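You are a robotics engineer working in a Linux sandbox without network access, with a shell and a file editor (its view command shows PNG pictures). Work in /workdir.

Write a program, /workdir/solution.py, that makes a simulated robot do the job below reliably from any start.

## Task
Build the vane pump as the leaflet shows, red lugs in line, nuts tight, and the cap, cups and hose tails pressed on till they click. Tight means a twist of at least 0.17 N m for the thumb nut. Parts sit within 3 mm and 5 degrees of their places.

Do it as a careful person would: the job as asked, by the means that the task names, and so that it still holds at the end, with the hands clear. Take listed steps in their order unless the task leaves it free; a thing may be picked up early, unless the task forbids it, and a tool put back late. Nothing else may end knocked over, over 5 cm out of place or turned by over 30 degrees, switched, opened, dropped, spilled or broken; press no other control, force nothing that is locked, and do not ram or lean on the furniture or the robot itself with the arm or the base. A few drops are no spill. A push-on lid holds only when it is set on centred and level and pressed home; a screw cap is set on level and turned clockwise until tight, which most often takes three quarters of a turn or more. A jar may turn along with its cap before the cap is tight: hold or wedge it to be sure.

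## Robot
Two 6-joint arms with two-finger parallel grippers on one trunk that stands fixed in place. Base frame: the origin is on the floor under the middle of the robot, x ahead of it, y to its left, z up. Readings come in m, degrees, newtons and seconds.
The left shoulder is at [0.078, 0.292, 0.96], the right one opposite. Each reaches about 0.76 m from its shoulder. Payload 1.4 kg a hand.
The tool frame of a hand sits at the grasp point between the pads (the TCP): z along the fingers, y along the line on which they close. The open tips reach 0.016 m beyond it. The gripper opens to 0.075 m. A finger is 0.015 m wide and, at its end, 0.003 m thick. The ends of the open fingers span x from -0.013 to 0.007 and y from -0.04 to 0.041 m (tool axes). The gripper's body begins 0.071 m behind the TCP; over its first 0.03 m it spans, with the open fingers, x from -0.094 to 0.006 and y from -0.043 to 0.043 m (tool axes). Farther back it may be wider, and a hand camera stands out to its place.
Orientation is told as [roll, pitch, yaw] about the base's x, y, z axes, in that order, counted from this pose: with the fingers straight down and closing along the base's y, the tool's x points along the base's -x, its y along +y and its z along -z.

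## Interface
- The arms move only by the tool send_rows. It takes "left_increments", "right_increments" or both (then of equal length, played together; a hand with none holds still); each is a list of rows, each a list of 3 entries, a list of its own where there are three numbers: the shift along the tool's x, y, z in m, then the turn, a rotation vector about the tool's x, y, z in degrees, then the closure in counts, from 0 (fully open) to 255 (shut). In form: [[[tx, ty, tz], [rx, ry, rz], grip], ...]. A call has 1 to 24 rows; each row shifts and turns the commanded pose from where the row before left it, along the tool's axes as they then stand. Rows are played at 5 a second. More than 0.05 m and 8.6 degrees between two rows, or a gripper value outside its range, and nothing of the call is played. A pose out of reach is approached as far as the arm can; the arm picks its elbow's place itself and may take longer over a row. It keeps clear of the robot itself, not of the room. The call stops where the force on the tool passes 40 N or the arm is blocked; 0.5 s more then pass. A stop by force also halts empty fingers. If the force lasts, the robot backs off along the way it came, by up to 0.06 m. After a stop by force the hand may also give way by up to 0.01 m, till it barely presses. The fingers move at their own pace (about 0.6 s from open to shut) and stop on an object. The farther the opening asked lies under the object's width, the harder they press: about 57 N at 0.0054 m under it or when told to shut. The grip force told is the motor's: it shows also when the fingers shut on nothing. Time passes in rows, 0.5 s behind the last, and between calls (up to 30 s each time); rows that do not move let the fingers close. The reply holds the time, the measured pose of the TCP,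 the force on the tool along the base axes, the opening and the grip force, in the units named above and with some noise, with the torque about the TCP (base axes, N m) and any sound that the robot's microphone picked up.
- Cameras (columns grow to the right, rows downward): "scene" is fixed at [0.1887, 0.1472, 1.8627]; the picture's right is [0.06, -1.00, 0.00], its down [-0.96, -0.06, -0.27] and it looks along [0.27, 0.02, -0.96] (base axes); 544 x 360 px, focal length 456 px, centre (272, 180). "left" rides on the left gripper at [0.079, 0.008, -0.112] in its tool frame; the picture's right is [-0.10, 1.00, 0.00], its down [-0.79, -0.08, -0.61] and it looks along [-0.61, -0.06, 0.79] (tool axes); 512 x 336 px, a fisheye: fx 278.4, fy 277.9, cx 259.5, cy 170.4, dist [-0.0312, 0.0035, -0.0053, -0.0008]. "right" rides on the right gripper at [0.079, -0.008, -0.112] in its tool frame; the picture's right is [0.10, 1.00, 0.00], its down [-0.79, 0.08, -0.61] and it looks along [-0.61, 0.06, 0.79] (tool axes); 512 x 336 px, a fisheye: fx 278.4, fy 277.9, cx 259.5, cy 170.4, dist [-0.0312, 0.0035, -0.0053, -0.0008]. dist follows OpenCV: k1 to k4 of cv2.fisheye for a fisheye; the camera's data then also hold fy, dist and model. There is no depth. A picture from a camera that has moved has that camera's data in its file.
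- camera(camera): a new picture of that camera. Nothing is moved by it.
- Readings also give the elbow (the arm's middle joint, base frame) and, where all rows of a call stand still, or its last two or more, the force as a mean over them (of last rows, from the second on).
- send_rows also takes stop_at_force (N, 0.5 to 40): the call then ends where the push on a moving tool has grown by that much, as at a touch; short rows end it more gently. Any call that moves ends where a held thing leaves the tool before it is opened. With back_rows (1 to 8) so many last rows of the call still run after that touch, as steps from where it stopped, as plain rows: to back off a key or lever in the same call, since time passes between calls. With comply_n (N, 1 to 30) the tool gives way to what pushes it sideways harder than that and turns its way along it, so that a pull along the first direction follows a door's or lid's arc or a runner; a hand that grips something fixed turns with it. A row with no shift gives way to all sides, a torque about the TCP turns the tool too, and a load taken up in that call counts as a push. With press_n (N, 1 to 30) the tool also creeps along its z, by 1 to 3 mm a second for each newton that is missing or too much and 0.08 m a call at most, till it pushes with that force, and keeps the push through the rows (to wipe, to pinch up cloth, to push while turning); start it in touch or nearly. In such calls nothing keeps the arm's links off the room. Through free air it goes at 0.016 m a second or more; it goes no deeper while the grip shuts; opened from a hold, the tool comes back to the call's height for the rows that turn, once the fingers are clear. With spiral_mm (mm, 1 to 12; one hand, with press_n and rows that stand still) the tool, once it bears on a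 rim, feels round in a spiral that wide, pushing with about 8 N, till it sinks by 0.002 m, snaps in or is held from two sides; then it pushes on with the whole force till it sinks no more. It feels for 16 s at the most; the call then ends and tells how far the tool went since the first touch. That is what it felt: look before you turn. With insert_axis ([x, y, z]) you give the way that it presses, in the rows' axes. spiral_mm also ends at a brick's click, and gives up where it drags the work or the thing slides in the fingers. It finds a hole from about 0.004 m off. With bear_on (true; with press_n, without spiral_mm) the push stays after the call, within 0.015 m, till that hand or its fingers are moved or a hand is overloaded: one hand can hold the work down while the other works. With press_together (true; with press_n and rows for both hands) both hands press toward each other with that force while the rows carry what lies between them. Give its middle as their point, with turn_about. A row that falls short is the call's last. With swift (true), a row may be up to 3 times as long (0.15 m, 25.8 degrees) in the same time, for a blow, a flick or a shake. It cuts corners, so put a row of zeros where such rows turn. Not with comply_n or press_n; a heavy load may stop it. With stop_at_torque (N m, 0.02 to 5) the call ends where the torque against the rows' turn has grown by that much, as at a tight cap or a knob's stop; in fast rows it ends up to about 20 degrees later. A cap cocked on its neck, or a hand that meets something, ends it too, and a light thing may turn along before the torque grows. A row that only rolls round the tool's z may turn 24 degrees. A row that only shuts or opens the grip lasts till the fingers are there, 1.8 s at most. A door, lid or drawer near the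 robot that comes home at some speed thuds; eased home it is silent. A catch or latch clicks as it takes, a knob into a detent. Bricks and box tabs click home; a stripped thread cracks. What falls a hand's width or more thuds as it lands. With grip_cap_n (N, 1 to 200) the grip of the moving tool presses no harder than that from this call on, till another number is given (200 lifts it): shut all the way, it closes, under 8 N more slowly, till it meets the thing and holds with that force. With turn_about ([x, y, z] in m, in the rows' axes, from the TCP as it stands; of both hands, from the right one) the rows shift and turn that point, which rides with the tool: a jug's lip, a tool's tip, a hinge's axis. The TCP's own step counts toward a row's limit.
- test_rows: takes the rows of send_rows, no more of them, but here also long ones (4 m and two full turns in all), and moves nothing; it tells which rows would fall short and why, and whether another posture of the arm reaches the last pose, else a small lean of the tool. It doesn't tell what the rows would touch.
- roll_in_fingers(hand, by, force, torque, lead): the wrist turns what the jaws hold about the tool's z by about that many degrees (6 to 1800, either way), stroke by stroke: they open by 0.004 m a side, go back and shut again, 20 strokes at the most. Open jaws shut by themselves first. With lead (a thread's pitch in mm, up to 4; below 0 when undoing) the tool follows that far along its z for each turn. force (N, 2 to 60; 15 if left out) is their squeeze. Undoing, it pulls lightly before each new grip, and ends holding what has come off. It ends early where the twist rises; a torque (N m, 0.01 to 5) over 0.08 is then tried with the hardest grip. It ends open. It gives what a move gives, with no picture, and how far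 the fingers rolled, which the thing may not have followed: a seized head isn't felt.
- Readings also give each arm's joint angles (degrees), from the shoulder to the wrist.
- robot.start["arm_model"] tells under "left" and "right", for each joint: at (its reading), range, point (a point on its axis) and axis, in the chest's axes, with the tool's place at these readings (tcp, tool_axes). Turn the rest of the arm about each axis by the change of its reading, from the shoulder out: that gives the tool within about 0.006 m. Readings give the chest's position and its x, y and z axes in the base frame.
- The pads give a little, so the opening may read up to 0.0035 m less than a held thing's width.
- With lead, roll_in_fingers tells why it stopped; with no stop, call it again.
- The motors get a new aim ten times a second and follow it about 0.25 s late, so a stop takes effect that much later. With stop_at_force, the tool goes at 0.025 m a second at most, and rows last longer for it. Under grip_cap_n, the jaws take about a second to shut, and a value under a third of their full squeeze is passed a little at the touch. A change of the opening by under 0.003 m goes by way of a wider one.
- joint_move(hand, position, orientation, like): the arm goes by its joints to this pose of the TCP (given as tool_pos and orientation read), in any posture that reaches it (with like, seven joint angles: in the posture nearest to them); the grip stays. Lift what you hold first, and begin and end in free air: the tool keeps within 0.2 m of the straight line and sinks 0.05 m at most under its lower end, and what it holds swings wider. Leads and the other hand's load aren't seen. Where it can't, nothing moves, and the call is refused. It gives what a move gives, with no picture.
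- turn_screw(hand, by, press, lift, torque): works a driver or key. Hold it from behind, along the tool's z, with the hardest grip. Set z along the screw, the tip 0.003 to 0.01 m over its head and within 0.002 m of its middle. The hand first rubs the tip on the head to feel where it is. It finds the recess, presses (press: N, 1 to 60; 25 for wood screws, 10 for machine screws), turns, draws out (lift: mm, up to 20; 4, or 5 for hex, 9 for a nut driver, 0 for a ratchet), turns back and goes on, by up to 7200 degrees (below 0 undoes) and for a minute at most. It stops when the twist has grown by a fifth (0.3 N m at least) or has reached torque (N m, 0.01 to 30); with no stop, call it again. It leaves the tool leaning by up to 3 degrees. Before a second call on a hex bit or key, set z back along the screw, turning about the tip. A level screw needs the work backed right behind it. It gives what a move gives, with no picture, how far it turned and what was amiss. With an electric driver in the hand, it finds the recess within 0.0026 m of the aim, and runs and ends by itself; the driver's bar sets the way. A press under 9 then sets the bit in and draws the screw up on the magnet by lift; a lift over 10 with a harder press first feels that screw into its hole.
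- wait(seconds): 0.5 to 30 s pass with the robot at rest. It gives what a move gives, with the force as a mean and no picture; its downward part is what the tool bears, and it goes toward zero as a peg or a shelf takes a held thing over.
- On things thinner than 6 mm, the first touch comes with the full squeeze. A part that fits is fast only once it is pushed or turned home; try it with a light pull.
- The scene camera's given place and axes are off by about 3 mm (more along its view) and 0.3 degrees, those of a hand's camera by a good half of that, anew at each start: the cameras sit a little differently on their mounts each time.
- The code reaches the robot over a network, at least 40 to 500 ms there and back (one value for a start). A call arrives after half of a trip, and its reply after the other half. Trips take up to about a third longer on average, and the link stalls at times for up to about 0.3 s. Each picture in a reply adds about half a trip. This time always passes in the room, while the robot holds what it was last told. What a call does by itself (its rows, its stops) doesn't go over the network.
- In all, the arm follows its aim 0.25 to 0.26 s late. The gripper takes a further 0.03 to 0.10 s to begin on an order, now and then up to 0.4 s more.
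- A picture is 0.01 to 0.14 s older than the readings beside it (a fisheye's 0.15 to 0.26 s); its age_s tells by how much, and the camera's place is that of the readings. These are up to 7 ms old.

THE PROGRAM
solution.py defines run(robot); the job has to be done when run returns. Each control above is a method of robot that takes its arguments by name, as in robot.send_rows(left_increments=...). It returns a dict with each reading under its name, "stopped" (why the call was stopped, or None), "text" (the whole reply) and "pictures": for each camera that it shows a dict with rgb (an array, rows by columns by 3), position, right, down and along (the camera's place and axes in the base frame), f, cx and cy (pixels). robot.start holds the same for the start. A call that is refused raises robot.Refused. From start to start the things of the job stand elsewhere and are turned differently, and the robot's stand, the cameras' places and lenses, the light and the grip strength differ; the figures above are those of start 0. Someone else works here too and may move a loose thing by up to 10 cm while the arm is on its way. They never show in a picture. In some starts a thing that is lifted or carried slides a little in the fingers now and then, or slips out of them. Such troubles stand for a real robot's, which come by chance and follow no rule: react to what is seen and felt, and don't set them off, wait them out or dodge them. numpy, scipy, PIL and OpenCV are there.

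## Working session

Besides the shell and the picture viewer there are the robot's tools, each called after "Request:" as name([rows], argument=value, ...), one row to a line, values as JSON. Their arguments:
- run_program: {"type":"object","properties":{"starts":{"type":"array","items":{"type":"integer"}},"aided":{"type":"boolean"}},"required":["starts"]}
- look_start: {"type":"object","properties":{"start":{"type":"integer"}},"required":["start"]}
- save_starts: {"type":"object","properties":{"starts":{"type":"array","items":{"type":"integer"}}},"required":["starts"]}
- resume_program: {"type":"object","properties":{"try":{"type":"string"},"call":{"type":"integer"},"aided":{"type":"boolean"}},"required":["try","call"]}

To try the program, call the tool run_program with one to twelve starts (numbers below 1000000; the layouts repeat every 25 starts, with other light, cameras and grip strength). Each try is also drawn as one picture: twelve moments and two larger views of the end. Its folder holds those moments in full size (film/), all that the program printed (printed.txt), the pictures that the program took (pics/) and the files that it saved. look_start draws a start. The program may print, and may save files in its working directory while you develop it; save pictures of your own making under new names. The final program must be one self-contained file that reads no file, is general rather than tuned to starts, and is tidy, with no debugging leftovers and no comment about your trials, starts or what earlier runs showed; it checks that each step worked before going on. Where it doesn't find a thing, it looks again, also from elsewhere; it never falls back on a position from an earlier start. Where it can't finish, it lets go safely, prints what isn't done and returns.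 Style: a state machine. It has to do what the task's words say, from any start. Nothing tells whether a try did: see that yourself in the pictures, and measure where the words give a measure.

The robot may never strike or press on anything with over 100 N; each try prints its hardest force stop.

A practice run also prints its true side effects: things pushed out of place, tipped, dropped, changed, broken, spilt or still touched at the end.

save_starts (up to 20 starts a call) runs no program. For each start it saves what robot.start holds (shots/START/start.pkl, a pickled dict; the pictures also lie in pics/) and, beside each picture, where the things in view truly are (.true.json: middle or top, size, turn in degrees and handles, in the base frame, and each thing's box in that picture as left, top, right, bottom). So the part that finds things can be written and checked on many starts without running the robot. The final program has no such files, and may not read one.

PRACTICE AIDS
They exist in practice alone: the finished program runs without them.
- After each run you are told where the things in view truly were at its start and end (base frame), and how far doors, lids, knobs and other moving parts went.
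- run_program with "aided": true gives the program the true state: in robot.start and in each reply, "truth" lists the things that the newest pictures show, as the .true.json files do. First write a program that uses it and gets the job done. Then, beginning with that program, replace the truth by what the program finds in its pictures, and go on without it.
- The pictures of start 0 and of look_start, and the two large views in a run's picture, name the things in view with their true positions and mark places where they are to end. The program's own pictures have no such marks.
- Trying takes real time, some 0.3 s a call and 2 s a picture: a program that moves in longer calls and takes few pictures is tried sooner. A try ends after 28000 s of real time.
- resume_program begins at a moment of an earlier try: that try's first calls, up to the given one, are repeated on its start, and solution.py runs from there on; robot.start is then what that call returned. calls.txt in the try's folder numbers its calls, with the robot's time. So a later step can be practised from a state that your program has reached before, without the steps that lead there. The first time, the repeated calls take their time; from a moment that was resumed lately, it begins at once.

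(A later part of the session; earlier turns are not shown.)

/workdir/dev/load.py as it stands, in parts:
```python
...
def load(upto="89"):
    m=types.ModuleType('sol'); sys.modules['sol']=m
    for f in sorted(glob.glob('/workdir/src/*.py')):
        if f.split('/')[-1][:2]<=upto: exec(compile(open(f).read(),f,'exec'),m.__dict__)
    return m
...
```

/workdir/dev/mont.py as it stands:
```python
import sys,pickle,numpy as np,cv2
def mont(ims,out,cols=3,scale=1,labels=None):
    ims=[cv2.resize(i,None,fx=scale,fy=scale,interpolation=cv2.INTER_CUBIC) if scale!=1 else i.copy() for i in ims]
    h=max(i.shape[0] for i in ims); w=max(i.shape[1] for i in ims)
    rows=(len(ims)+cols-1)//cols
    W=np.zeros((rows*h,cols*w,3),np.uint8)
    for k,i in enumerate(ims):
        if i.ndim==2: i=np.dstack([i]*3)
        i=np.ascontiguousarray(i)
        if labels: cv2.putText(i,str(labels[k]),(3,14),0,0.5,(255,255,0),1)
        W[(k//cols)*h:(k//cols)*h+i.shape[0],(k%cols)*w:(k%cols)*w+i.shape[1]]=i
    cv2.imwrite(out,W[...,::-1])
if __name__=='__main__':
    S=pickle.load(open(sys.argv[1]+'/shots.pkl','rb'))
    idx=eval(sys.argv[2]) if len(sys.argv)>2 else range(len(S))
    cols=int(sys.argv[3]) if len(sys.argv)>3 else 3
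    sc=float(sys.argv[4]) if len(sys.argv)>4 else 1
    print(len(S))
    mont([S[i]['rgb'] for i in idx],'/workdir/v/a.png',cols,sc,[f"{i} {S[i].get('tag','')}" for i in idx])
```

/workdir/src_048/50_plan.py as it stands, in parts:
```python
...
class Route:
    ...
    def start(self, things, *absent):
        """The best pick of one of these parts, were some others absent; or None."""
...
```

```bash
cd /workdir; for s in 50 53 56 57 58 62 64 72; do echo "=== $s"; awk '/^# /{printf "%s ", substr($2,1,3)} /^##/{printf "\n%s %s %s: ", $2,$3,$4} /!!|interrupted/{printf "[!!] "}' runs/048_start$s/log.txt | sed 's/APP GRA CAR INS/./; s/CHE CHO//; s/REL//' | tr '\n' '|'; echo; tail -2 runs/048_start$s/log.txt | cut -c1-200; done
```

```text
=== 50
SUR CHO |0 dowel pin: .   |1 dowel pin: .   |2 slotted rotor: .   |3 cylinder ring: APP GRA CAR SET CHO |3 cylinder ring: APP GRA CAR SET CHO |3 cylinder ring: .   |4 carbon vane: .   |5 carbon vane: .   |6 carbon vane: .   |7 carbon vane: .   |8 end plate: .   |9 thumb nut: .  SCR [!!] [!!]  |10 thumb nut: .  SCR [!!]  |11 thumb nut: APP GRA CAR SET CHO |11 thumb nut: .  SCR [!!]  |12 ball bearing: .  CHE PUS  |13 bearing cap: . PRE   |14 felt filter: .   |15 felt filter: .   |16 filter cup: . PRE   |17 filter cup: . PRE   |18 blue hose: . PRE   |19 red hose: . PRE   FIN 
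# FINISH t 1692.4 call 815 cpu 80 rss 198
real 2272
=== 53
SUR CHO |0 dowel pin: .   |1 dowel pin: .   |2 slotted rotor: .   |3 cylinder ring: .   |4 carbon vane: .   |5 carbon vane: APP GRA CAR SET CHO |5 carbon vane: .   |6 carbon vane: APP GRA CAR SET CHO |6 carbon vane: .   |7 carbon vane: .   |8 end plate: .   |9 thumb nut: .  SCR  |10 thumb nut: .  SCR [!!]  |11 thumb nut: .  SCR [!!]  |12 ball bearing: .  CHE PUS  |13 bearing cap: . PRE   |14 felt filter: .   |15 felt filter: .   |16 filter cup: . PRE   |17 filter cup: . PRE   |18 blue hose: . PRE   |19 red hose: . PRE  CHE PUS  FIN 
# FINISH t 1682.4 call 758 cpu 71 rss 204
real 2186
=== 56
SUR CHO |0 dowel pin: .   |1 dowel pin: .   |2 slotted rotor: APP GRA CAR [!!] [!!] REC SEA CHO |2 slotted rotor: .   |3 cylinder ring: .   |4 carbon vane: .   |5 carbon vane: .   |6 carbon vane: .   |7 carbon vane: .   |8 end plate: . CAR INS   |9 thumb nut: .  SCR [!!] [!!] [!!] REC SEA INS CHE SCR [!!]  |10 thumb nut: .  SCR [!!]  |11 thumb nut: .  SCR [!!]  |12 ball bearing: APP GRA CHO |12 ball bearing: .  CHE PUS CHE PUS CHE PUS  |12 ball bearing: .  CHE PUS  |13 bearing cap: . PRE   |14 felt filter: .   |15 felt filter: .   |16 filter cup: . PRE   |17 filter cup: . PRE   |18 blue hose: APP GRA CAR SET CHO |18 blue hose: . PRE  CHE PUS  |19 red hose: . PRE  CHE PUS  FIN 
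# FINISH t 1876.7 call 959 cpu 109 rss 198
real 2507
=== 57
SUR CHO |0 dowel pin: .   |1 dowel pin: . CAR INS   |2 slotted rotor: .   |3 cylinder ring: APP GRA CAR SET CHO |3 cylinder ring: .   |4 carbon vane: .   |5 carbon vane: .   |6 carbon vane: .   |7 carbon vane: .   |8 end plate: .   |9 thumb nut: .  SCR [!!]  |10 thumb nut: .  SCR [!!]  |11 thumb nut: .  SCR [!!]  |12 ball bearing: .  CHE PUS  |13 bearing cap: . PRE   |14 felt filter: .   |15 felt filter: .   |16 filter cup: . PRE   |17 filter cup: . PRE   |18 blue hose: . PRE   |19 red hose: . PRE  CHE PUS  FIN 
# FINISH t 1867.4 call 780 cpu 78 rss 200
real 2407
=== 58
SUR CHO |0 dowel pin: APP GRA CHO |0 dowel pin: APP GRA SEA CHO |0 dowel pin: .   |1 dowel pin: . CAR INS   |2 slotted rotor: .   |3 cylinder ring: .   |4 carbon vane: .   |5 carbon vane: .   |6 carbon vane: APP GRA CAR SET CAR INS   |7 carbon vane: .   |8 end plate: . CAR INS CAR INS CAR SET CHO |8 end plate: APP GRA CAR [!!] [!!] REC SEA CHO |8 end plate: APP GRA REC [!!] [!!] REC SEA CHO |8 end plate: .   |9 thumb nut: .  SCR [!!]  |10 thumb nut: .  SCR [!!]  |11 thumb nut: .  SCR [!!]  |12 ball bearing: .  CHE PUS  |13 bearing cap: . PRE   |14 felt filter: .   |15 felt filter: .   |16 filter cup: . PRE   |17 filter cup: . PRE   |18 blue hose: . PRE   |19 red hose: . CAR INS CAR INS CAR SET CHO |19 red hose: APP CHO |19 red hose: APP GRA CHO |19 red hose: APP GRA [!!] SEA CHO |19 red hose: APP GRA CAR SET CHO |19 red hose: . PRE   FIN 
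# FINISH t 2026.8 call 1026 cpu 196 rss 201
real 2635
=== 62
SUR CHO |0 dowel pin: APP SEA CHO |0 dowel pin: APP SEA CHO |0 dowel pin: APP SEA CHO |0 dowel pin: .   |1 dowel pin: .   |2 slotted rotor: .   |3 cylinder ring: .   |4 carbon vane: .   |5 carbon vane: .   |6 carbon vane: .   |7 carbon vane: . [!!] [!!] REC CAR INS  CHE PUS  |8 end plate: .   |9 thumb nut: .  SCR [!!]  |10 thumb nut: .  SCR [!!]  |11 thumb nut: .  SCR [!!]  |12 ball bearing: .  CHE PUS  |13 bearing cap: . PRE   |14 felt filter: .   |15 felt filter: .   |16 filter cup: APP GRA CAR SET CHO |16 filter cup: . PRE   |17 filter cup: . PRE   |18 blue hose: . PRE   |19 red hose: . CAR INS CAR INS CAR SET CHO |19 red hose: APP SEA CHO |19 red hose: . PRE   FIN 
# FINISH t 2236.1 call 981 cpu 156 rss 202
real 2780
=== 64
SUR CHO |0 dowel pin: .   |1 dowel pin: .   |2 slotted rotor: .   |3 cylinder ring: .   |4 carbon vane: .   |5 carbon vane: .   |6 carbon vane: .   |7 carbon vane: . [!!] [!!] REC CAR INS   |8 end plate: .   |9 thumb nut: .  SCR [!!]  |10 thumb nut: .  SCR [!!]  |11 thumb nut: .  SCR [!!]  |12 ball bearing: .  CHE PUS  |13 bearing cap: . PRE   |14 felt filter: .   |15 felt filter: .   |16 filter cup: . PRE   |17 filter cup: . PRE   |18 blue hose: . PRE  CHE PUS  |19 red hose: . PRE  CHE PUS  FIN 
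# FINISH t 1572.8 call 745 cpu 76 rss 200
real 2110
=== 72
SUR CHO |0 dowel pin: APP GRA CAR SET CHO |0 dowel pin: .   |1 dowel pin: .   |2 slotted rotor: .   |3 cylinder ring: .   |4 carbon vane: .   |5 carbon vane: .   |6 carbon vane: .   |7 carbon vane: .   |8 end plate: .   |9 thumb nut: .  SCR [!!]  |10 thumb nut: .  SCR [!!]  |11 thumb nut: .  SCR [!!]  |12 ball bearing: .  CHE PUS  |13 bearing cap: . PRE   |14 felt filter: .   |15 felt filter: .   |16 filter cup: . PRE   |17 filter cup: . PRE   |18 blue hose: . PRE   |19 red hose: . [!!] [!!] REC SEA CHO |19 red hose: APP GRA CAR SET CHO |19 red hose: . PRE   FIN 
# FINISH t 1773.2 call 843 cpu 74 rss 198
real 2321
```

```bash
cd /workdir; grep -n -A400 '^## 3 ' runs/048_start54/log.txt | grep -v 'settle\|heights' | cut -c1-230 | head -90
```

```text
117:## 3 cylinder ring left [8.7 0.7 inf 0. ] [ 10.  70.  47.  41. 106.  30.] at [645.1 183.4 753.2] rest 0 
118-# APPROACH t 271.0 call 145 cpu 58 rss 199
119-   hover 0.59 0.77/322 [-0.3 -0.6  1.7  1.1] miss [ 1.4 -0.1  5.7]
120-     shot 17 hover
121-# GRASP t 280.3 call 149 cpu 58 rss 199
124-   at 0.78/259 [-0.4  0.6 -0.3  0.4]
125-     shot 18 at
126-   closed 17.6 53.6 [-0.9  0.2  2. ]
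127-   held 0.79/245 [ 0.2 -0.4  0.9 -0.   0.4 -0.5] 0.79/245 [ 0.2 -0.4  0.9 -0.   0.4 -0.5]
128-     shot 19 held
129-# CARRY t 288.3 call 156 cpu 59 rss 199
130-   goal lift 0.0 False [7.9 inf] slide 0.7
131-# SET_DOWN t 294.3 call 157 cpu 59 rss 199
132-   held 0.71/244 [-0.  -0.1 -0.1  0.   0.  -0.1] 0.71/244 [-0.1 -0.1 -0.3  0.1 -0.  -0. ]
133-     shot 20 down
135-   down [-0.2 -0.  -0.2]
136-# CHOOSE t 301.5 call 163 cpu 59 rss 199
137:## 3 cylinder ring right [2.9 0.6 2.2 0. ] [ 47.  55.  75.  20.  82. -12.] at [389.8 132.5 755. ] rest 0 
138-# APPROACH t 301.5 call 163 cpu 59 rss 199
139-   hover 0.57 0.75/330 [ 0.  -2.3  2.8 -0.4] miss [ 4.4 -1.6 -3.2]
140-     shot 21 hover
141-# GRASP t 313.4 call 168 cpu 60 rss 199
147-   at 0.75/276 [ 0.2 -1.   0.7  0.1]
148-     shot 22 at
151-   closed 18.1 54.0 [ 4.6 -3.1  1.2]
152-   held 0.75/264 [-0.2 -0.4 -0.2  0.  -0.1 -0.4] 0.76/265 [-0.2 -0.4 -0.2  0.  -0.1 -0.3]
153-     shot 23 held
154-# CARRY t 327.7 call 180 cpu 60 rss 199
155-   goal lift 18.9 True [2.1 2.1] slide 0.4
156-# INSERT t 331.8 call 181 cpu 60 rss 199
157-   pump 0.78/426 [ 0.1 -0.5  0.  -0.8  0.7  1. ]
158-   held 0.82/243 [-0.1  0.   0.1  0.1  0.   0. ] 0.81/243 [-0.1  0.   0.1  0.1  0.   0.1]
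159-     shot 24 over
160-   way ['0.7@37', '1.0@-83', '1.5@157'] [22. 45. 65. 39. 93.  6.]
162-     hover [ 1.1  3.5 -2.1]
165-   try (0, 0) [ 4.   0.9 -0.4] [-3.1 -2.7 -5.3] [-0.6  0.6 -1.6  0.7  0.2  0.2]
166-   sink [-0.3  1.3 46.3  0.5 -0.1 -0.2] h 47.1 [3.3 1.4 1.8]
167-   sink [-0.7  0.7 46.1  0.1  0.4 -0.1] h 47.0 [-1.5 -1.   2.9]
168-     hover [ 2.9  2.  -3.7]
171-   try (-2, 0) [ 6.5  1.6 -0.6] [-2.7 -2.4 -5.6] [-0.5  0.2 -2.   0.8  0.2 -0. ]
172-   sink [-0.2  0.7 46.   0.3 -0.2 -0.2] h 47.0 [-4.  -1.9 -0.2]
173-   sink [ 0.2  1.  45.5 -0.   0.2 -0.1] h 46.5 [-3.  -1.   1.7]
174-     hover [0.5 4.  2.3]
177-   try (0, 2.5) [ 4.6  4.3 -0.3] [-5.4  2.6  0.7] [-1.7  4.1 -0.3  0.6  0.   0.3]
178-   sink [-1.3  5.2 46.9  0.3 -0.1  0.3] h 47.6 [-1.8 -0.8  2.7]
179-   sink [-3.4  3.3 45.7  0.2  0.3 -0.3] h 46.4 [-4.5 -1.2  3.9]
180-     hover [ 3.1  2.4 -4.6]
183-   try (0, -2.5) [ 5.2 -2.7 -0.9] [-2.7 -3.7 -4.7] [-1.7 -0.8 -1.6  0.8  0.   0.2]
184-   sink [-2.1  1.4 45.8  0.2  0.   0.1] h 47.2 [-0.4  1.4  3.6]
185-   sink [-2.3 -1.  45.8  0.   0.6 -0.3] h 47.1 [-3.2  0.   2.8]
186-# CARRY t 393.7 call 216 cpu 61 rss 199
187-   goal lift 18.9 True [3.6 3.6] slide 0.3
188-# INSERT t 396.0 call 218 cpu 61 rss 199
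189-   pump 0.77/418 [-0.  -0.3 -0.2 -0.2 -0.5  0.8]
190-   held 0.79/246 [-0.3  0.5  0.6  0.1  0.1 -0.1] 0.80/246 [-0.4  0.5  0.5  0.1  0.1 -0. ]
191-     shot 25 over
192-   way ['0.7@37', '1.1@-83', '1.5@157'] [23. 44. 67. 39. 92.  6.]
193-     hover [1.  1.5 2.1]
196-   try (0, 0) [ 2.   0.8 -4.1] [-3.1  0.7 -4.9] [-1.   0.5 -1.3  0.6  0.2 -0.3]
197-   sink [-1.5  0.4 46.2  0.2  0.2 -0.5] h 48.2 [-5.  -1.7  2.2]
198-   sink [-3.1  1.  46.4  0.2 -0.4 -0.1] h 48.4 [0.4 0.8 2.4]
199-     hover [ 1.3  0.7 -3. ]
201-   try (-2, 0) [ 3.1 -0.4 -0.8] [-2.7  0.3 -2.5] [-1.3  0.3 -0.7  0.4 -0.  -0.1]
202-   sink [-1.7  0.4 46.3  0.1  0.  -0.6] h 47.5 [-6.8 -2.1  2.8]
203-   sink [-2.8  2.5 45.8  0.1 -0.1  0.1] h 47.0 [-6.  -2.5  0.9]
204-     hover [ 0.6  1.7 -3.4]
206-   try (0, 2.5) [ 3.3  2.8 -0.5] [-10.1   2.7   0.5] [-7.8  5.1 -1.5  1.3 -0.6  0.5]
207-   sink [-9.6  5.  46.7  0.5 -0.1 -0.5] h 47.6 [0.2 0.6 1.2]
208-   sink [-14.2   9.4  43.3   0.6  -0.5   1. ] h 44.2 [-7.2 -2.6  0.8]
209-   sink [-15.8   9.   42.6   0.2  -0.6  -0.3] h 43.5 [-6.5 -2.4 -0.6]
210-   sink [-16.6  10.1  42.2   0.   -0.4  -0.3] h 43.1 [-6.4 -0.4 -0.1]
211-     hover [ 1.6 -1.5  8.7]
214-   try (0, -2.5) [ 2.3 -2.7 -0.6] [-10.   -3.   -0.4] [-7.5 -2.8 -0.3  1.3 -0.4 -0.1]
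215-   sink [-8.9 -3.1 46.1  0.2 -0.  -0.1] h 47.1 [-4.5 -2.1  1.7]
216-   sink [-9.6 -3.5 45.8  0.4  0.1 -0.3] h 46.8 [-5.6 -1.2  1.8]
217-# CARRY t 458.5 call 252 cpu 62 rss 199
218-   goal lift 19.2 True [5.2 5.2] slide 0.5
219-# INSERT t 461.2 call 254 cpu 62 rss 199
220-   pump 0.78/421 [ 0.1 -0.4  0.1 -1.   1.8  0.9]
221-   held 0.79/244 [-0.7 -0.5 -0.3 -0.5  0.   0.1] 0.80/246 [-0.8 -0.5 -0.3 -0.5  0.   0.2]
222-     shot 26 over
223-   way ['0.7@37', '1.1@-83', '1.5@157'] [23. 44. 67. 38. 93.  5.]
224-     hover [ 0.  -1.2 -4.3]
227-   try (0, 0) [ 2.4 -0.7 -2.1] [-2.8 -2.6 -5.1] [-1.3 -1.5 -1.5  0.7  0.1  0.2]
228-   sink [-2.4 -1.3 47.2  0.2  0.1  0.5] h 49.2 [3.3 1.8 0.6]
229-   sink [-1.9 -3.8 46.3 -0.4  0.4 -0.3] h 48.3 [-5.  -0.9  1.9]
230-     hover [-0.3 -0.6 -0.7]
231-   try (-2, 0) [4.1 0.5 0.3] [-2.5 -3.  -4. ] [-1.  -1.3 -1.4  0.5  0.2  0.4]
232-   sink [-0.7 -1.4 46.5  0.  -0.1  0.3] h 46.6 [ 0.3 -0.1  0.1]
233-   sink [-1.5 -3.5 46.5 -0.2  0.1 -0.1] h 46.7 [-2.6 -1.1  0.8]
```

```bash
cd /workdir/dev; cat ss.py; python ss.py 048_start54 '[17,18,19,21,22,24]' 3 0.6; grep -n '^## \|^# S\|SEARCH\|truth' ../runs/048_start54/log.txt | cut -c1-250 | head -60
```

```text
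import sys,glob,cv2,numpy as np
from mont import mont
d=sys.argv[1] if sys.argv[1]!='.' else sorted(glob.glob('/workdir/runs/*'))[-1]
if not d.startswith('/'): d=glob.glob('/workdir/runs/'+d+'*')[0]
idx=eval(sys.argv[2]); cols=int(sys.argv[3]) if len(sys.argv)>3 else 4; sc=float(sys.argv[4]) if len(sys.argv)>4 else 0.75
box=eval(sys.argv[5]) if len(sys.argv)>5 else (270,0,790,520)
mont([cv2.resize(cv2.imread(d+'/s%03d.jpg'%i)[box[1]:box[3],box[0]:box[2],::-1],None,fx=sc,fy=sc,interpolation=cv2.INTER_AREA) for i in idx],'/workdir/v/a.png',cols)
1:# SURVEY t 0.0 call 0 cpu 1 rss 90
4:## 0 dowel pin right [1.8 0.3 1.6 0. ] [ 24.  29. 123.  -3.  93.   7.] at [ 429.2 -136.7  754. ] rest 0 
34:## 1 dowel pin right [1.8 0.9 0.9 0. ] [10. 54. 78. 18. 86. -5.] at [ 594.1 -193.8  753.6] rest 0 
65:## 2 slotted rotor left [3.1 1.1 1.9 0. ] [ 12.  20. 146. -14.  63. -36.] at [356.4 183.8 754.6] rest 0 
78:# SEARCH t 169.5 call 95 cpu 27 rss 199
80:   SEARCH 18 of 18 gone ['thumb nut(698,-342,15)r0/0.51'] new ['slotted rotor(356,186,13)r0/0.70', 'thumb nut(702,-346,13)r2/0.39']
81:   truth [('slotted rotor', [355.0, 186.0, 755.0], 0)]
83:## 2 slotted rotor left [3.  1.1 1.9 0. ] [ 12.  20. 147. -16.  65. -34.] at [356.4 186.4 753.6] rest 0 
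117:## 3 cylinder ring left [8.7 0.7 inf 0. ] [ 10.  70.  47.  41. 106.  30.] at [645.1 183.4 753.2] rest 0 
131:# SET_DOWN t 294.3 call 157 cpu 59 rss 199
137:## 3 cylinder ring right [2.9 0.6 2.2 0. ] [ 47.  55.  75.  20.  82. -12.] at [389.8 132.5 755. ] rest 0 
244:# SET_DOWN t 519.5 call 284 cpu 63 rss 199
251:## 3 cylinder ring left [3.8 0.7 3.1 0. ] [ 17.  26. 138. -20.  81. -11.] at [391.9 133.2 755. ] rest 0 
393:# SEARCH t 798.2 call 432 cpu 78 rss 199
395:   SEARCH 16 of 17 gone [] new []
396:   truth [('cylinder ring', [555.0, -53.0, 864.0], 11), ('cylinder ring', [551.0, -49.0, 863.0], 12), ('cylinder ring', [547.0, -46.0, 862.0], 11), ('cylinder ring', [536.0, -35.0, 835.0], 6), ('cylinder ring', [534.0, -37.0, 834.0], 11), ('cylin
424:# SEARCH t 878.2 call 473 cpu 100 rss 199
426:   SEARCH 16 of 17 gone ['thumb nut(702,-345,13)r2/0.40'] new ['thumb nut(701,-344,12)r0/0.74']
427:   truth [('cylinder ring', [555.0, -53.0, 864.0], 11), ('cylinder ring', [551.0, -49.0, 863.0], 12), ('cylinder ring', [547.0, -46.0, 862.0], 11), ('cylinder ring', [536.0, -35.0, 835.0], 6), ('cylinder ring', [534.0, -37.0, 834.0], 11), ('cylin
429:# SEARCH t 912.8 call 500 cpu 115 rss 199
431:   SEARCH 15 of 17 gone ['filter cup(717,-428,20)r0/0.66'] new []
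432:   truth [('cylinder ring', [555.0, -53.0, 864.0], 11), ('cylinder ring', [551.0, -49.0, 863.0], 12), ('cylinder ring', [547.0, -46.0, 862.0], 11), ('cylinder ring', [536.0, -35.0, 835.0], 6), ('cylinder ring', [534.0, -37.0, 834.0], 11), ('cylin
434:# SEARCH t 959.9 call 525 cpu 129 rss 199
436:   SEARCH 16 of 17 gone [] new ['filter cup(717,-429,20)r0/0.67']
437:   truth [('cylinder ring', [555.0, -53.0, 864.0], 11), ('cylinder ring', [551.0, -49.0, 863.0], 12), ('cylinder ring', [547.0, -46.0, 862.0], 11), ('cylinder ring', [536.0, -35.0, 835.0], 6), ('cylinder ring', [534.0, -37.0, 834.0], 11), ('cylin
439:# SEARCH t 1005.0 call 550 cpu 143 rss 199
441:   SEARCH 16 of 17 gone [] new []
442:   truth [('cylinder ring', [555.0, -53.0, 864.0], 11), ('cylinder ring', [551.0, -49.0, 863.0], 12), ('cylinder ring', [547.0, -46.0, 862.0], 11), ('cylinder ring', [536.0, -35.0, 835.0], 6), ('cylinder ring', [534.0, -37.0, 834.0], 11), ('cylin
444:# SEARCH t 1051.3 call 575 cpu 157 rss 199
```

View /workdir/v/a.png

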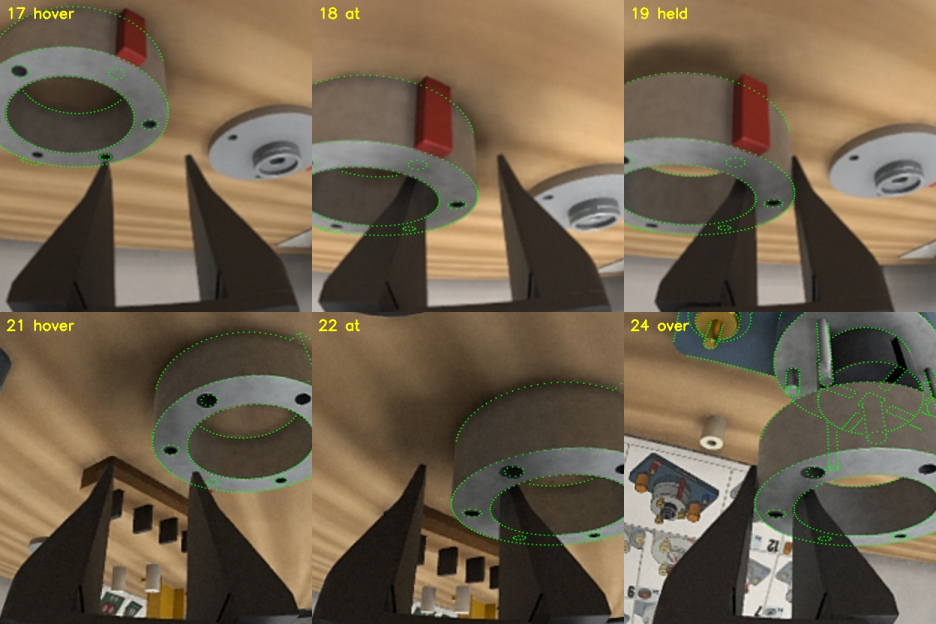

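```bash
cd /workdir; sed -n '65,83p' runs/048_start54/log.txt | cut -c1-200; grep -n -A400 '^## 11 ' runs/048_start73/log.txt | grep -v 'settle\|heights\|  truth' | cut -c1-230 | head -120
```

```text
## 2 slotted rotor left [3.1 1.1 1.9 0. ] [ 12.  20. 146. -14.  63. -36.] at [356.4 183.8 754.6] rest 0 
# APPROACH t 148.6 call 83 cpu 26 rss 199
   hover 0.61 0.77/226 [-0.2  4.   0.6 -0.9] miss [-2.   0.7 -1.2]
     shot 10 hover
# GRASP t 157.9 call 87 cpu 27 rss 199
     settle [ 0.4  1.6 -2. ]
     settle [-0.3  0.3 -0.8]
   at 0.74/247 [ 0.1  0.6 -0.1 -0.1]
     shot 11 at
   closed 57.5 54.1 [-0.2  0.8 -0.6]
   !! ['stopped in row 7 (left hand): the held thing left the tool; the commanded pose is now the measured one']
GRASP was interrupted: stopped in row 7 (left hand): the held thing left the tool; the commanded pose is now the measured one
# RECOVER t 167.2 call 94 cpu 27 rss 199
# SEARCH t 169.5 call 95 cpu 27 rss 199
   pump 0.83/1082 [-0.1 -0.  -0.1  0.8 -0.6 -1. ]
   SEARCH 18 of 18 gone ['thumb nut(698,-342,15)r0/0.51'] new ['slotted rotor(356,186,13)r0/0.70', 'thumb nut(702,-346,13)r2/0.39']
   truth [('slotted rotor', [355.0, 186.0, 755.0], 0)]
# CHOOSE t 202.7 call 121 cpu 55 rss 199
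## 2 slotted rotor left [3.  1.1 1.9 0. ] [ 12.  20. 147. -16.  65. -34.] at [356.4 186.4 753.6] rest 0 
499:## 11 thumb nut left [16.   1.7  inf  0. ] [ 51.  44. 109. -25.  85.  -7.] at [ 393.3 -109.5  751.2] rest 1 makeshift
500-# APPROACH t 1074.5 call 501 cpu 91 rss 204
501-   hover 0.59 0.73/140 [-0.  -0.  -0.8  0.2] miss [-1.1 -0.1  1.2]
502-     shot 61 hover
503-# GRASP t 1093.6 call 505 cpu 91 rss 204
507-   at 0.37/128 [-0.  -0.   1.   0.6]
508-     shot 62 at
509-   closed 20.4 32.0 [ 0.3 -1.5 -0.8]
510-# CHOOSE t 1103.6 call 513 cpu 91 rss 204
511:## 11 thumb nut left [16.   1.7  inf  0. ] [ 51.  44. 109. -25.  85.  -7.] at [ 393.2 -109.3  752. ] rest 1 makeshift
512-# APPROACH t 1103.6 call 513 cpu 93 rss 204
513-   hover 0.58 0.71/140 [-0.  -0.1 -0.2 -0.5] miss [ 1.  -0.1  3. ]
514-     shot 63 hover
515-# GRASP t 1107.5 call 516 cpu 93 rss 204
519-   at 0.57/129 [ 0.  -0.3  0.6  1.8]
520-     shot 64 at
522-   closed 20.4 31.4 [-0.8 -1.9 -0.5]
523-# SEARCH t 1118.7 call 525 cpu 93 rss 204
524-   pump 0.69/1192 [-0.2 -0.3 -0.2 -0.3  0.7 -1.8]
525-   SEARCH 9 of 9 gone [] new []
527-# CHOOSE t 1152.3 call 551 cpu 108 rss 204
528:## 11 thumb nut left [16.   1.7  inf  0. ] [ 51.  44. 109. -26.  85.  -6.] at [ 391.4 -110.5  751.2] rest 1 makeshift
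529-# APPROACH t 1152.3 call 551 cpu 110 rss 204
530-   hover 0.59 0.71/139 [-0.   0.2 -0.5  0. ] miss [-1.5 -0.1  0.5]
531-     shot 65 hover
532-# GRASP t 1175.4 call 554 cpu 110 rss 204
536-   at 0.37/129 [-0.   0.2  1.1  0.9]
537-     shot 66 at
538-   closed 20.4 31.6 [-0.6 -1.  -0.5]
539-# SEARCH t 1185.6 call 562 cpu 110 rss 204
540-   pump 0.72/1201 [-0.  -0.1  0.  -0.7  0.3 -0.3]
541-   SEARCH 9 of 9 gone [] new []
543-# CHOOSE t 1219.2 call 588 cpu 121 rss 204
544:## 11 thumb nut left [16.   1.7  inf  0. ] [ 51.  44. 110. -26.  85.  -6.] at [ 389.1 -108.5  751.7] rest 1 makeshift
545-# APPROACH t 1219.2 call 588 cpu 122 rss 204
546-   hover 0.53 0.66/139 [-0.   0.8 -3.  -0.2] miss [-0.4 -2.2 -0.5]
547-     shot 67 hover
548-# GRASP t 1237.4 call 591 cpu 122 rss 204
553-   at 0.61/128 [-0.   0.6  0.9  1. ]
554-     shot 68 at
555-   closed 20.4 31.8 [-0.1 -1.1 -0.8]
556-# SEARCH t 1248.5 call 600 cpu 122 rss 204
557-   pump 0.63/1177 [-0.2 -0.3 -0.1 -1.  -0.4 -1.5]
558-   SEARCH 9 of 9 gone [] new []
560-# CHOOSE t 1282.8 call 626 cpu 134 rss 204
561:## 11 thumb nut left [16.   1.7  inf  0. ] [ 51.  44. 110. -26.  85.  -6.] at [ 388.8 -110.4  751.4] rest 1 makeshift
562-# APPROACH t 1282.8 call 626 cpu 135 rss 204
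563-   hover 0.55 0.69/139 [ 0.   0.2 -1.7  0.1] miss [-1.7 -0.3 -0.4]
564-     shot 69 hover
565-# GRASP t 1302.2 call 629 cpu 136 rss 204
569-   at 0.62/129 [-0.   0.5  0.3  0.7]
570-     shot 70 at
571-   closed 11.0 31.4 [ 1.1 -3.1  2.1]
572-   held 0.56/100 [-0.  -0.4 -0.   1.3 -0.  -0.9] 0.63/98 [ 0.  -2.3 -0.   1.6  0.  -2. ]
573-     shot 71 held
574-# CARRY t 1312.0 call 637 cpu 136 rss 204
575-   goal lift 0.0 False [21. inf] slide 1.6
576-# SET_DOWN t 1315.8 call 638 cpu 136 rss 204
577-   held 0.65/101 [ 0.1 -0.3 -0.1  0.1 -0.1 -0.4] 0.67/100 [ 0.  -1.2 -0.  -0.  -0.1 -0.3]
578-     shot 72 down
580-   down [-0.3 -0.1 -0.2]
581-# CHOOSE t 1322.6 call 644 cpu 136 rss 204
582:## 11 thumb nut left [15.6  1.4  inf  0. ] [ 41.  28. 148. -47.  89.  -3.] at [354.7  47.3 751.8] rest 1 makeshift
583-# APPROACH t 1322.6 call 644 cpu 137 rss 204
584-   hover 0.57 0.68/139 [-0.   1.3  1.5 -0.5] miss [0.1 0.2 0.2]
585-     shot 73 hover
586-# GRASP t 1327.2 call 648 cpu 137 rss 204
589-   at 0.64/129 [ 0.  -1.7 -0.3  1.3]
590-     shot 74 at
591-   closed 20.6 31.5 [ 1.1  0.1 -2.2]
592-# SEARCH t 1336.1 call 655 cpu 137 rss 204
593-   pump 0.70/1187 [-0.2 -0.4 -0.2 -0.3  0.8 -2.1]
594-   SEARCH 9 of 9 gone [] new []
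596-# CHOOSE t 1370.1 call 681 cpu 147 rss 204
597:## 11 thumb nut left [15.7  1.4  inf  0. ] [ 41.  28. 149. -48.  89.  -3.] at [352.4  51.1 750.7] rest 1 makeshift
598-# APPROACH t 1370.1 call 681 cpu 148 rss 204
599-   hover 0.54 0.66/141 [ 0.   2.6 -3.4  1. ] miss [ 1.4  1.8 -1.1]
600-     shot 75 hover
601-# GRASP t 1386.9 call 684 cpu 148 rss 204
604-   at 0.61/140 [-0.  -0.   0.8  0.9]
605-     shot 76 at
606-   closed 11.0 31.2 [ 2.8 -0.5  2.5]
607-   held 0.60/102 [ 0.  -0.5 -0.1  1.5 -0.1 -0.8] 0.67/101 [ 0.1 -2.2 -0.1  1.9 -0.1 -1.8]
608-     shot 77 held
609-# CARRY t 1395.5 call 691 cpu 148 rss 204
610-   goal lift 0.0 False [21.1  inf] slide 1.7
611-# SET_DOWN t 1399.4 call 692 cpu 148 rss 204
612-   held 0.68/102 [ 0.  -0.6  0.   0.3  0.1 -0.8] 0.70/101 [ 0.  -2.   0.   0.2  0.1 -0.9]
613-     shot 78 down
615-   down [-1.1 -0.9 -0.7]
616-# CHOOSE t 1406.5 call 698 cpu 148 rss 204
617:## 11 thumb nut left [15.7  1.4  inf  0. ] [ 15.  47. 105. -23.  92.  -1.] at [593.9 169.1 751.8] rest 1 makeshift
618-# APPROACH t 1406.5 call 698 cpu 149 rss 204
619-   hover 0.55 0.68/140 [ 0.  -0.1 -0.2 -0.6] miss [-0.6 -0.4  2.7]
620-     shot 79 hover
621-# GRASP t 1410.7 call 702 cpu 149 rss 204
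624-   at 0.58/128 [ 0.   0.4 -0.1  0.8]
625-     shot 80 at
626-   closed 20.6 31.1 [-1.9 -0.2 -1.7]
627-# SEARCH t 1419.7 call 709 cpu 149 rss 204
628-   pump 0.71/1205 [ 0.  -0.1  0.  -0.9  0.2 -0.1]
629-   SEARCH 9 of 9 gone [] new []
631-# CHOOSE t 1453.5 call 735 cpu 159 rss 204
632:## 11 thumb nut left [15.6  1.4  inf  0. ] [ 15.  47. 105. -24.  92.  -1.] at [591.8 168.2 751.6] rest 1 makeshift
633-# APPROACH t 1453.5 call 735 cpu 160 rss 204
634-   hover 0.56 0.65/141 [-0.   2.  -0.7 -0.5] miss [-0.9 -0.4 -0.6]
635-     shot 81 hover
636-# GRASP t 1469.8 call 738 cpu 160 rss 204
639-   at 0.58/129 [-0.  -0.6  0.3  1.1]
640-     shot 82 at
641-   closed 20.4 30.9 [ 1.4 -1.  -0.3]
642-# SEARCH t 1478.7 call 745 cpu 160 rss 204
643-# FINISH t 1478.7 call 745 cpu 160 rss 204
644-Not done: thumb nut, ball bearing, bearing cap, felt filter, felt filter, filter cup, filter cup, blue hose tail, red hose tail
645-real 1843
```

```bash
cd /workdir; grep -n -A400 '^## 8 ' runs/048_start51/log.txt | grep -v 'heights\|  truth' | cut -c1-200 | head -75; echo ......; grep -n -A400 '^## 15 ' runs/048_start66/log.txt | grep -v 'heights\|  truth' | cut -c1-200 | head -50
```

```text
311:## 8 end plate left [29.1 14.8  inf  2.7] [-2. 94. 11. 12. 91.  3.] at [793.  330.2 748.4] rest 0 makeshift
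312-# APPROACH t 542.5 call 284 cpu 70 rss 198
313-   !! ['stops so far: 1, the hardest at 40 N', 'stopped in row 18 (left hand): the force on the tool passed its limit at 40 N (the readings are from after the stop); the commanded pose is now the 
314-APPROACH was interrupted: stopped in row 18 (left hand): the force on the tool passed its limit at 40 N (the readings are from after the stop); the commanded pose is now the measured one
315-# RECOVER t 550.3 call 287 cpu 70 rss 198
316-# SEARCH t 552.8 call 288 cpu 70 rss 198
317-   pump 0.65/1270 [-0.1 -0.1  0.2 -2.1  0.5 -1.9]
318-   SEARCH 12 of 12 gone [] new []
320-# CHOOSE t 595.5 call 315 cpu 82 rss 198
321:## 8 end plate left [34.1 18.1  inf  1. ] [-2. 97.  6. 16. 91.  3.] at [794.9 330.1 748.2] rest 0 makeshift
322-# APPROACH t 595.5 call 315 cpu 83 rss 198
323-   !! ['stops so far: 2, the hardest at 40 N', 'stopped in row 2 (left hand): the force on the tool passed its limit at 40 N (the readings are from after the stop); the commanded pose is now the m
324-APPROACH was interrupted: stopped in row 2 (left hand): the force on the tool passed its limit at 40 N (the readings are from after the stop); the commanded pose is now the measured one
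325-# RECOVER t 618.2 call 319 cpu 83 rss 198
326-# SEARCH t 621.0 call 320 cpu 83 rss 198
327-   pump 0.70/1264 [ 0.   0.   0.3 -2.1 -0.1 -1.5]
328-   SEARCH 12 of 12 gone [] new []
330-# CHOOSE t 663.6 call 347 cpu 97 rss 198
331:## 8 end plate left [35.2 17.8  inf  3.2] [-2. 94. 10. 13. 91.  3.] at [796.9 326.9 749.1] rest 0 makeshift
332-# APPROACH t 663.6 call 347 cpu 98 rss 198
333-   !! ['stops so far: 3, the hardest at 40 N', 'stopped in row 4 (left hand): the force on the tool passed its limit at 40 N (the readings are from after the stop); the commanded pose is now the m
334-APPROACH was interrupted: stopped in row 4 (left hand): the force on the tool passed its limit at 40 N (the readings are from after the stop); the commanded pose is now the measured one
335-# RECOVER t 689.2 call 351 cpu 98 rss 198
336-# SEARCH t 691.6 call 352 cpu 98 rss 198
337-   pump 0.80/1241 [-0.3 -0.1 -0.  -1.9 -0.2 -1. ]
338-   SEARCH 12 of 12 gone [] new []
340-# CHOOSE t 735.8 call 380 cpu 112 rss 198
341:## 8 end plate left [36.  18.6  inf  3.2] [-2. 95.  8. 14. 92.  3.] at [797.3 329.9 749.1] rest 0 makeshift
342-# APPROACH t 735.8 call 380 cpu 113 rss 198
343-   !! ['stops so far: 4, the hardest at 40 N', 'stopped in row 2 (left hand): the force on the tool passed its limit at 40 N (the readings are from after the stop); the commanded pose is now the m
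344-APPROACH was interrupted: stopped in row 2 (left hand): the force on the tool passed its limit at 40 N (the readings are from after the stop); the commanded pose is now the measured one
345-# RECOVER t 759.6 call 384 cpu 113 rss 198
346-# SEARCH t 762.2 call 385 cpu 113 rss 198
347-   pump 0.65/1268 [-0.1 -0.   0.1 -2.1 -0.1 -1.9]
348-   SEARCH 12 of 12 gone [] new []
350-# CHOOSE t 808.2 call 415 cpu 123 rss 198
351:## 8 end plate left [33.6 16.2  inf  3.6] [-2. 92. 15. 10. 92.  3.] at [795.3 330.2 748.7] rest 0 makeshift
352-# APPROACH t 808.2 call 415 cpu 123 rss 198
353-   !! ['stops so far: 5, the hardest at 40 N', 'stopped in row 4 (left hand): the force on the tool passed its limit at 40 N (the readings are from after the stop); the commanded pose is now the m
354-APPROACH was interrupted: stopped in row 4 (left hand): the force on the tool passed its limit at 40 N (the readings are from after the stop); the commanded pose is now the measured one
355-# RECOVER t 828.7 call 419 cpu 124 rss 198
356-# SEARCH t 831.1 call 420 cpu 124 rss 198
357-   pump 0.69/1266 [ 0.   0.   0.2 -2.  -0.2 -1.3]
358-   SEARCH 12 of 12 gone [] new []
360-# CHOOSE t 878.0 call 451 cpu 134 rss 198
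361-# SEARCH t 878.0 call 451 cpu 135 rss 198
362-# FINISH t 878.0 call 451 cpu 135 rss 198
363-Not done: end plate, thumb nut, thumb nut, thumb nut, ball bearing, bearing cap, felt filter, felt filter, filter cup, filter cup, blue hose tail, red hose tail
364-real 976
......
695:## 15 filter cup right [5.6 1.4 4.2 0. ] [ -6.  51.  95. -14.  94.   5.] at [ 622.5 -368.5  759.6] rest 0 makeshift
696-# APPROACH t 1469.2 call 705 cpu 57 rss 200
697-   hover 0.61 0.72/147 [ 0.   1.3  0.7 -0.6] miss [-0.9 -0.4 -1.4]
698-     shot 84 hover
699-# GRASP t 1476.7 call 709 cpu 57 rss 200
700-     settle [0.2 1.  1. ]
701-     settle [-3.9  0.  -3.8]
702-     settle [ 3.1 -1.1  2.7]
703-   at 0.80/121 [ 0.  -0.1 -0.3  0.6]
704-     shot 85 at
705-     settle [ 0.7 -0.1  0.3]
706-   closed 34.4 33.8 [ 1.5 -0.4  0.7]
707-   held 0.84/85 [ 0.   0.2  0.   0.4  0.4 -0.8] 0.84/85 [ 0.   0.3  0.   0.4  0.4 -0.8]
708-     shot 86 held
709-# CARRY t 1486.5 call 718 cpu 58 rss 200
710-   goal lift 0.0 False [6.5 7.3] slide 0.9
711-# SET_DOWN t 1492.1 call 719 cpu 58 rss 200
712-   held 0.87/81 [ 0.1 -0.1 -0.1  0.1  0.  -0.1] 0.87/81 [ 0.1 -0.1 -0.1  0.1 -0.  -0.1]
713-     shot 87 down
714-     settle [ 0.6 -2.1  0. ]
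715-     settle [-0.2 -1.5 -0.7]
716-   down [ 0.3 -1.   1. ]
717-# CHOOSE t 1499.6 call 726 cpu 58 rss 200
718:## 15 felt filter right [38.7 19.4  inf  2.9] [-8. 90. 20. 12. 97.  6.] at [ 775.3 -422.4  753.9] rest 0 makeshift
719-# APPROACH t 1499.6 call 726 cpu 59 rss 200
720-   hover 0.45 0.75/120 [-0.   1.9 -1.9 -3.5] miss [-0.3  1.2 -3.4]
721-     shot 88 hover
722-# GRASP t 1511.7 call 731 cpu 60 rss 200
723-     settle [-18.5   5.  -41.3]
724-     settle [-18.5   4.2 -42.9]
725-     settle [-18.9   3.8 -42.6]
726-     settle [-17.8   4.1 -15.9]
727-     settle [-17.6   3.8 -16.4]
728-   at 0.38/82 [ 0.  -0.8 -0.5  0.2]
729-     shot 89 at
730-     settle [-14.9   4.  -15.2]
731-     settle [-15.    3.9 -16.4]
732-   closed 0.0 8.1 [-13.6   5.  -12.9]
733-# CHOOSE t 1540.9 call 744 cpu 60 rss 200
734-# SEARCH t 1540.9 call 744 cpu 61 rss 200
735-   pump 0.75/1378 [-0.1 -0.1 -0.1  0.2  0.3 -0.5]
736-   SEARCH 5 of 5 gone [] new []
738-# CHOOSE t 1578.8 call 772 cpu 75 rss 200
739-# SEARCH t 1578.8 call 772 cpu 76 rss 200
740-   pump 0.74/1164 [-0.  -0.  -0.  -0.2  0.7 -0.5]
741-   SEARCH 5 of 5 gone [] new []
743-# CHOOSE t 1622.8 call 797 cpu 90 rss 200
744-# SEARCH t 1622.8 call 797 cpu 91 rss 200
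745-   pump 0.74/1507 [-0.1 -0.1 -0.1  0.2  0.1 -0.7]
746-   SEARCH 5 of 5 gone [] new []
```

```bash
cd /workdir; grep -H '^## ' runs/048_start*/log.txt | python3 -c "
import sys,re
for l in sys.stdin:
    m=re.findall(r'\[([^\]]*)\]',l); q=[float(x) for x in m[1].split()]
    if q[2]<45: print(l.strip()[9:].replace('/log.txt:##',''))
" | grep -v start51; for s in 62 64; do grep -A60 '^## 7 ' runs/048_start$s/log.txt | grep -v 'heights\|  truth\|settle\|shot' | cut -c1-200 | head -24; done
```

```text
start50 8 end plate left [7.8 4.5 3.3 0. ] [ -9.  77.  38.  46. 139.  68.] at [609.1 489.9 750.5] rest 0
start53 7 carbon vane right [8.5 4.2 4.3 0. ] [ 67.  70.  39.  71.  90. -99.] at [300.8 165.9 762.5] rest 0
start56 12 ball bearing right [2.8 1.1 1.7 0. ] [ 4. 76. 39. 21. 91.  3.] at [ 713.4 -249.9  744.2] rest 0
start56 12 ball bearing right [2.8 1.  1.7 0. ] [ 4. 76. 40. 21. 91.  3.] at [ 712.6 -252.9  744. ] rest 0
start62 12 ball bearing right [5.9 2.8 3.1 0. ] [ 8. 80. 41.  0. 84. -4.] at [ 758.9 -188.6  744.3] rest 0
start64 2 slotted rotor left [4.8 1.9 3.  0. ] [ 24.  74.  36.  43. 105.  28.] at [616.7  80.6 754.9] rest 0
start64 17 filter cup right [5.  2.4 2.6 0. ] [-1. 79. 39.  0. 91. -1.] at [ 774.8 -311.7  760.7] rest 0
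start66 1 dowel pin right [13.2  9.2  2.5  3.1] [ 16.  81.  32.  32.  51. -38.] at [643.4 -40.5 753.6] rest 0
start66 4 carbon vane right [8.4 4.  4.4 0. ] [ 59.  71.  40.  48. 111.  41.] at [377.3 183.7 762.4] rest 0
start66 15 felt filter right [38.7 19.4  inf  2.9] [-8. 90. 20. 12. 97.  6.] at [ 775.3 -422.4  753.9] rest 0 makeshift
start72 0 dowel pin right [5.9 0.6 inf 0. ] [12. 71. 44. 37. 89. -1.] at [ 639.2 -168.6  753.7] rest 0
start72 11 thumb nut right [5.2 2.3 2.9 0. ] [26. 79. 44.  1. 87. -0.] at [677.5  16.6 752.2] rest 0
start72 14 felt filter left [5.6 3.6 2.  0. ] [ 14.  79.  35.  19.  64. -24.] at [695.2  82.2 752.5] rest 0
## 7 carbon vane left [4.1 0.1 4.  0. ] [-28.  32. 109.  29.  86. -20.] at [381.4 470.8 771.1] rest 0 
# APPROACH t 642.8 call 307 cpu 111 rss 202
   hover 0.68 0.75/70 [-2.1 -0.8 -0.1 -0.2] miss [-0.3 -1.   0.8]
# GRASP t 648.8 call 310 cpu 111 rss 202
   at 0.61/66 [-0.2 -0.2  0.8 -0.9]
   closed 4.1 34.0 [ 1.4 -2.2  0.8]
   held 0.86/33 [-0.1 -0.   1.7 -0.   0.3  0.2] 0.90/34 [-0.3 -2.3  1.2 -0.5  0.3  3. ]
# CARRY t 659.5 call 317 cpu 111 rss 202
   goal lift 12.6 True [4. 4.] slide 0.4
# INSERT t 664.6 call 318 cpu 111 rss 202
   pump 0.74/666 [-0.1  0.1  0.1  0.  -0.  -0.2]
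   held 0.92/24 [ 0.1 -0.1 -0.2 -0.8 -0.  -0.2] 0.95/25 [ 0.1 -3.3 -0.8 -1.  -0.1  2.5]
   way ['5.4@-7', '7.5@-117'] [ 29.  54.  43.  75.  80. -58.]
     hover [ 0.5  0.7 -0.1]
   try (0, 0) [-2.4  1.1  4.5] [2.3 0.2 4.9] [ 2.4 -1.2 -9.2 -1.  -0.3 -0.2]
   !! ['stops so far: 1, the hardest at 40 N', 'stopped in row 3 (left hand): the force on the tool passed its limit at 40 N (the readings are from after the stop); the commanded pose is now the mea']
INSERT was interrupted: stopped in row 3 (left hand): the force on the tool passed its limit at 40 N (the readings are from after the stop); the commanded pose is now the measured one
# RECOVER t 676.7 call 325 cpu 111 rss 202
# CARRY t 678.8 call 326 cpu 111 rss 202
   goal lift 12.9 True [4. 4.] slide 0.8
# INSERT t 682.2 call 328 cpu 111 rss 202
   pump 0.75/667 [-0.1 -0.2 -0.2 -1.2 -1.4  0.5]
   held 0.94/19 [ 0.  -0.1 -0.3 -0.3 -0.1 -0.1] 0.92/19 [-0.1 -1.4 -0.6  0.  -0.1  0.1]
   way ['2.4@-7', '6.8@-117'] [ 28.  55.  45.  74.  80. -59.]
## 7 carbon vane left [5.5 0.8 4.7 0. ] [ 27.  28. 120.  15. 115.  57.] at [405.1 170.6 762.5] rest 0 
# APPROACH t 359.7 call 207 cpu 44 rss 200
   hover 0.73 0.78/58 [-2.8  1.4 -1.6  0.2] miss [ 0.9 -0.6 -0.4]
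# GRASP t 364.7 call 210 cpu 44 rss 200
   at 0.78/56 [-0.4 -0.1 -0.3  0.3]
   closed 4.2 31.3 [-0.5  0.7 -0.1]
   held 0.90/34 [ 0.1 -0.  -0.7 -0.3 -0.  -0.2] 0.91/34 [ 0.2  0.  -0.6 -0.3 -0.  -0.2]
# CARRY t 373.1 call 217 cpu 44 rss 200
   goal lift 15.5 True [4.7 4.7] slide 0.3
# INSERT t 378.9 call 218 cpu 44 rss 200
   pump 0.65/416 [-0.3  0.3 -0.2 -0.1  1.4 -0.3]
   held 0.94/34 [ 0.  -0.  -0.   0.1 -0.   0.1] 0.95/34 [-0.  -0.3  0.1  0.1 -0.1  0.1]
   way ['3.0@-2', '5.8@-112'] [ 33.  57.  41.  63.  65. -53.]
     hover [-0.1 -0.2 -5.4]
   try (0, 0) [-3.4  0.5 -0.2] [ 1.2 -0.4 -1.4] [  1.5  -0.5 -10.2  -0.3  -0.1  -0.4]
   !! ['stops so far: 1, the hardest at 40 N', 'stopped in row 2 (left hand): the force on the tool passed its limit at 40 N (the readings are from after the stop); the commanded pose is now the mea']
INSERT was interrupted: stopped in row 2 (left hand): the force on the tool passed its limit at 40 N (the readings are from after the stop); the commanded pose is now the measured one
# RECOVER t 391.7 call 227 cpu 45 rss 200
# CARRY t 393.5 call 228 cpu 45 rss 200
   goal lift 15.5 True [4.7 4.7] slide 0.2
# INSERT t 396.4 call 230 cpu 45 rss 200
   pump 0.63/414 [-0.3  0.5 -0.2  0.2  1.9  0.3]
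   held 0.96/34 [ 0.  -0.   0.2 -0.  -0.   0. ] 0.96/34 [-0.1 -0.3  0.2  0.  -0.1  0.1]
   way ['3.0@-2', '6.2@-112'] [ 33.  58.  39.  64.  65. -53.]
```

```bash
cd /workdir; grep -A16 '^32[1-3] ' runs/048_start62/trace.txt | grep -v '^right\|^chest' | cut -c1-250 | head -60; grep -A60 '^## 7 ' runs/048_start62/log.txt | grep -v 'heights\|  truth\|settle\|shot' | cut -c1-200 | sed -n 24,50p; python3 - <<'E'
import pickle
d=pickle.load(open('/workdir/shots/0/start.pkl','rb'))
for j in d['arm_model']['left']['joints'] if 'joints' in d['arm_model']['left'] else d['arm_model']['left']: print(j)
E
```

```text
321 send_rows {'left_increments': 6}
time: 670.6
left_tool_pos: [0.4935, 0.0731, 0.8621]
left_orientation: [6.8, -16.9, -89.3]
left_wrist_force: [2.4, -1.6, 8.1]
left_wrist_torque: [-0.01, 0.05, -0.01]
left_gripper_width: 0.0039
left_grasp_force: 33.6
left_joint angles: [28.1, 43.8, 0.0, 70.5, 51.4, 78.7, -58.8]
left_elbow: [0.2389, 0.2039, 1.1509]
--
322 send_rows {'left_increments': 5}
time: 672.5
left_tool_pos: [0.49, 0.0765, 0.8624]
left_orientation: [7.0, -16.8, -89.2]
left_wrist_force: [4.3, -2.4, 4.2]
left_wrist_torque: [-0.1, -0.07, -0.02]
left_gripper_width: 0.0039
left_grasp_force: 33.5
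left_joint angles: [28.0, 42.5, 0.0, 72.7, 50.3, 78.9, -58.7]
left_elbow: [0.2349, 0.2071, 1.1549]
--
323 send_rows {'left_increments': 5}
time: 674.4
left_tool_pos: [0.4947, 0.0747, 0.8479]
left_orientation: [-0.6, -11.2, -87.7]
left_wrist_force: [3.3, -1.0, 1.1]
left_wrist_torque: [-0.01, 0.04, 0.02]
left_gripper_width: 0.0039
left_grasp_force: 34.1
left_joint angles: [28.4, 55.7, 0.0, 51.6, 67.5, 80.1, -58.9]
left_elbow: [0.2691, 0.1871, 1.1089]
   way ['2.4@-7', '6.8@-117'] [ 28.  55.  45.  74.  80. -59.]
     hover [-1.  -0.4 -0.3]
   try (0, 0) [-3.7  0.1  4.4] [2.7 0.5 4.4] [ 0.2  1.7  4.5  0.2 -0.3  0.3]
     hover [ 1.1 -0.1 -2.3]
   try (-2, 0) [-4.6  1.3  4.7] [ 2.4 -0.4  4.6] [ 2.  -1.2 -8.3 -0.9 -0.3 -0. ]
   sink [ 2.1 -3.2 11.6  0.  -0.2 -0.5] h 7.4 [-1.6  0.9  4. ]
# RELEASE t 705.2 call 340 cpu 112 rss 202
   release [ 2.1 -3.2 11.6  0.  -0.2 -0.5] h 7.4
# CHECK t 710.2 call 343 cpu 112 rss 202
   pump 0.74/655 [-0.1 -0.1  0.  -0.3  0.5 -0.1]
   seen h 7.6 score 0.55 TRUTH [-0.8 -1.7  1.3] foot 52 tilt 0 yaw -90.0
   check 7.61947252282813 None True False False BAD
# PUSH t 710.2 call 344 cpu 112 rss 202
   fingertips left (-15, 20) 0.6
   pump 0.76/853 [ 0.  -0.2  0.2 -0.6  0.9 -0. ]
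   seen h 2.0 score 0.61 TRUTH [-0.8 -1.7  1.3] foot 52 tilt 0 yaw -90.0
   press 4 [-0.   0.5 -0.5 -0.  -0.1 -0. ] [ 1.  -0.7  3.8] False
   press 8 [-1.1  0.2 -2.   0.1 -0.3  0.3] [-3.8  2.7  6.5] False
   press 12 [-1.6  0.3 -3.  -0.1 -0.2  0.3] [-1.2  0.1 11. ] False
   felt [ 0.1  0.4 -0.1 -0.2  0.1  0.1]
# CHECK t 735.6 call 356 cpu 113 rss 202
   pump 0.77/876 [-0.  -0.2  0.  -1.  -0.1  0.1]
at
range
point
axis
slides
tcp
tool_axes
```

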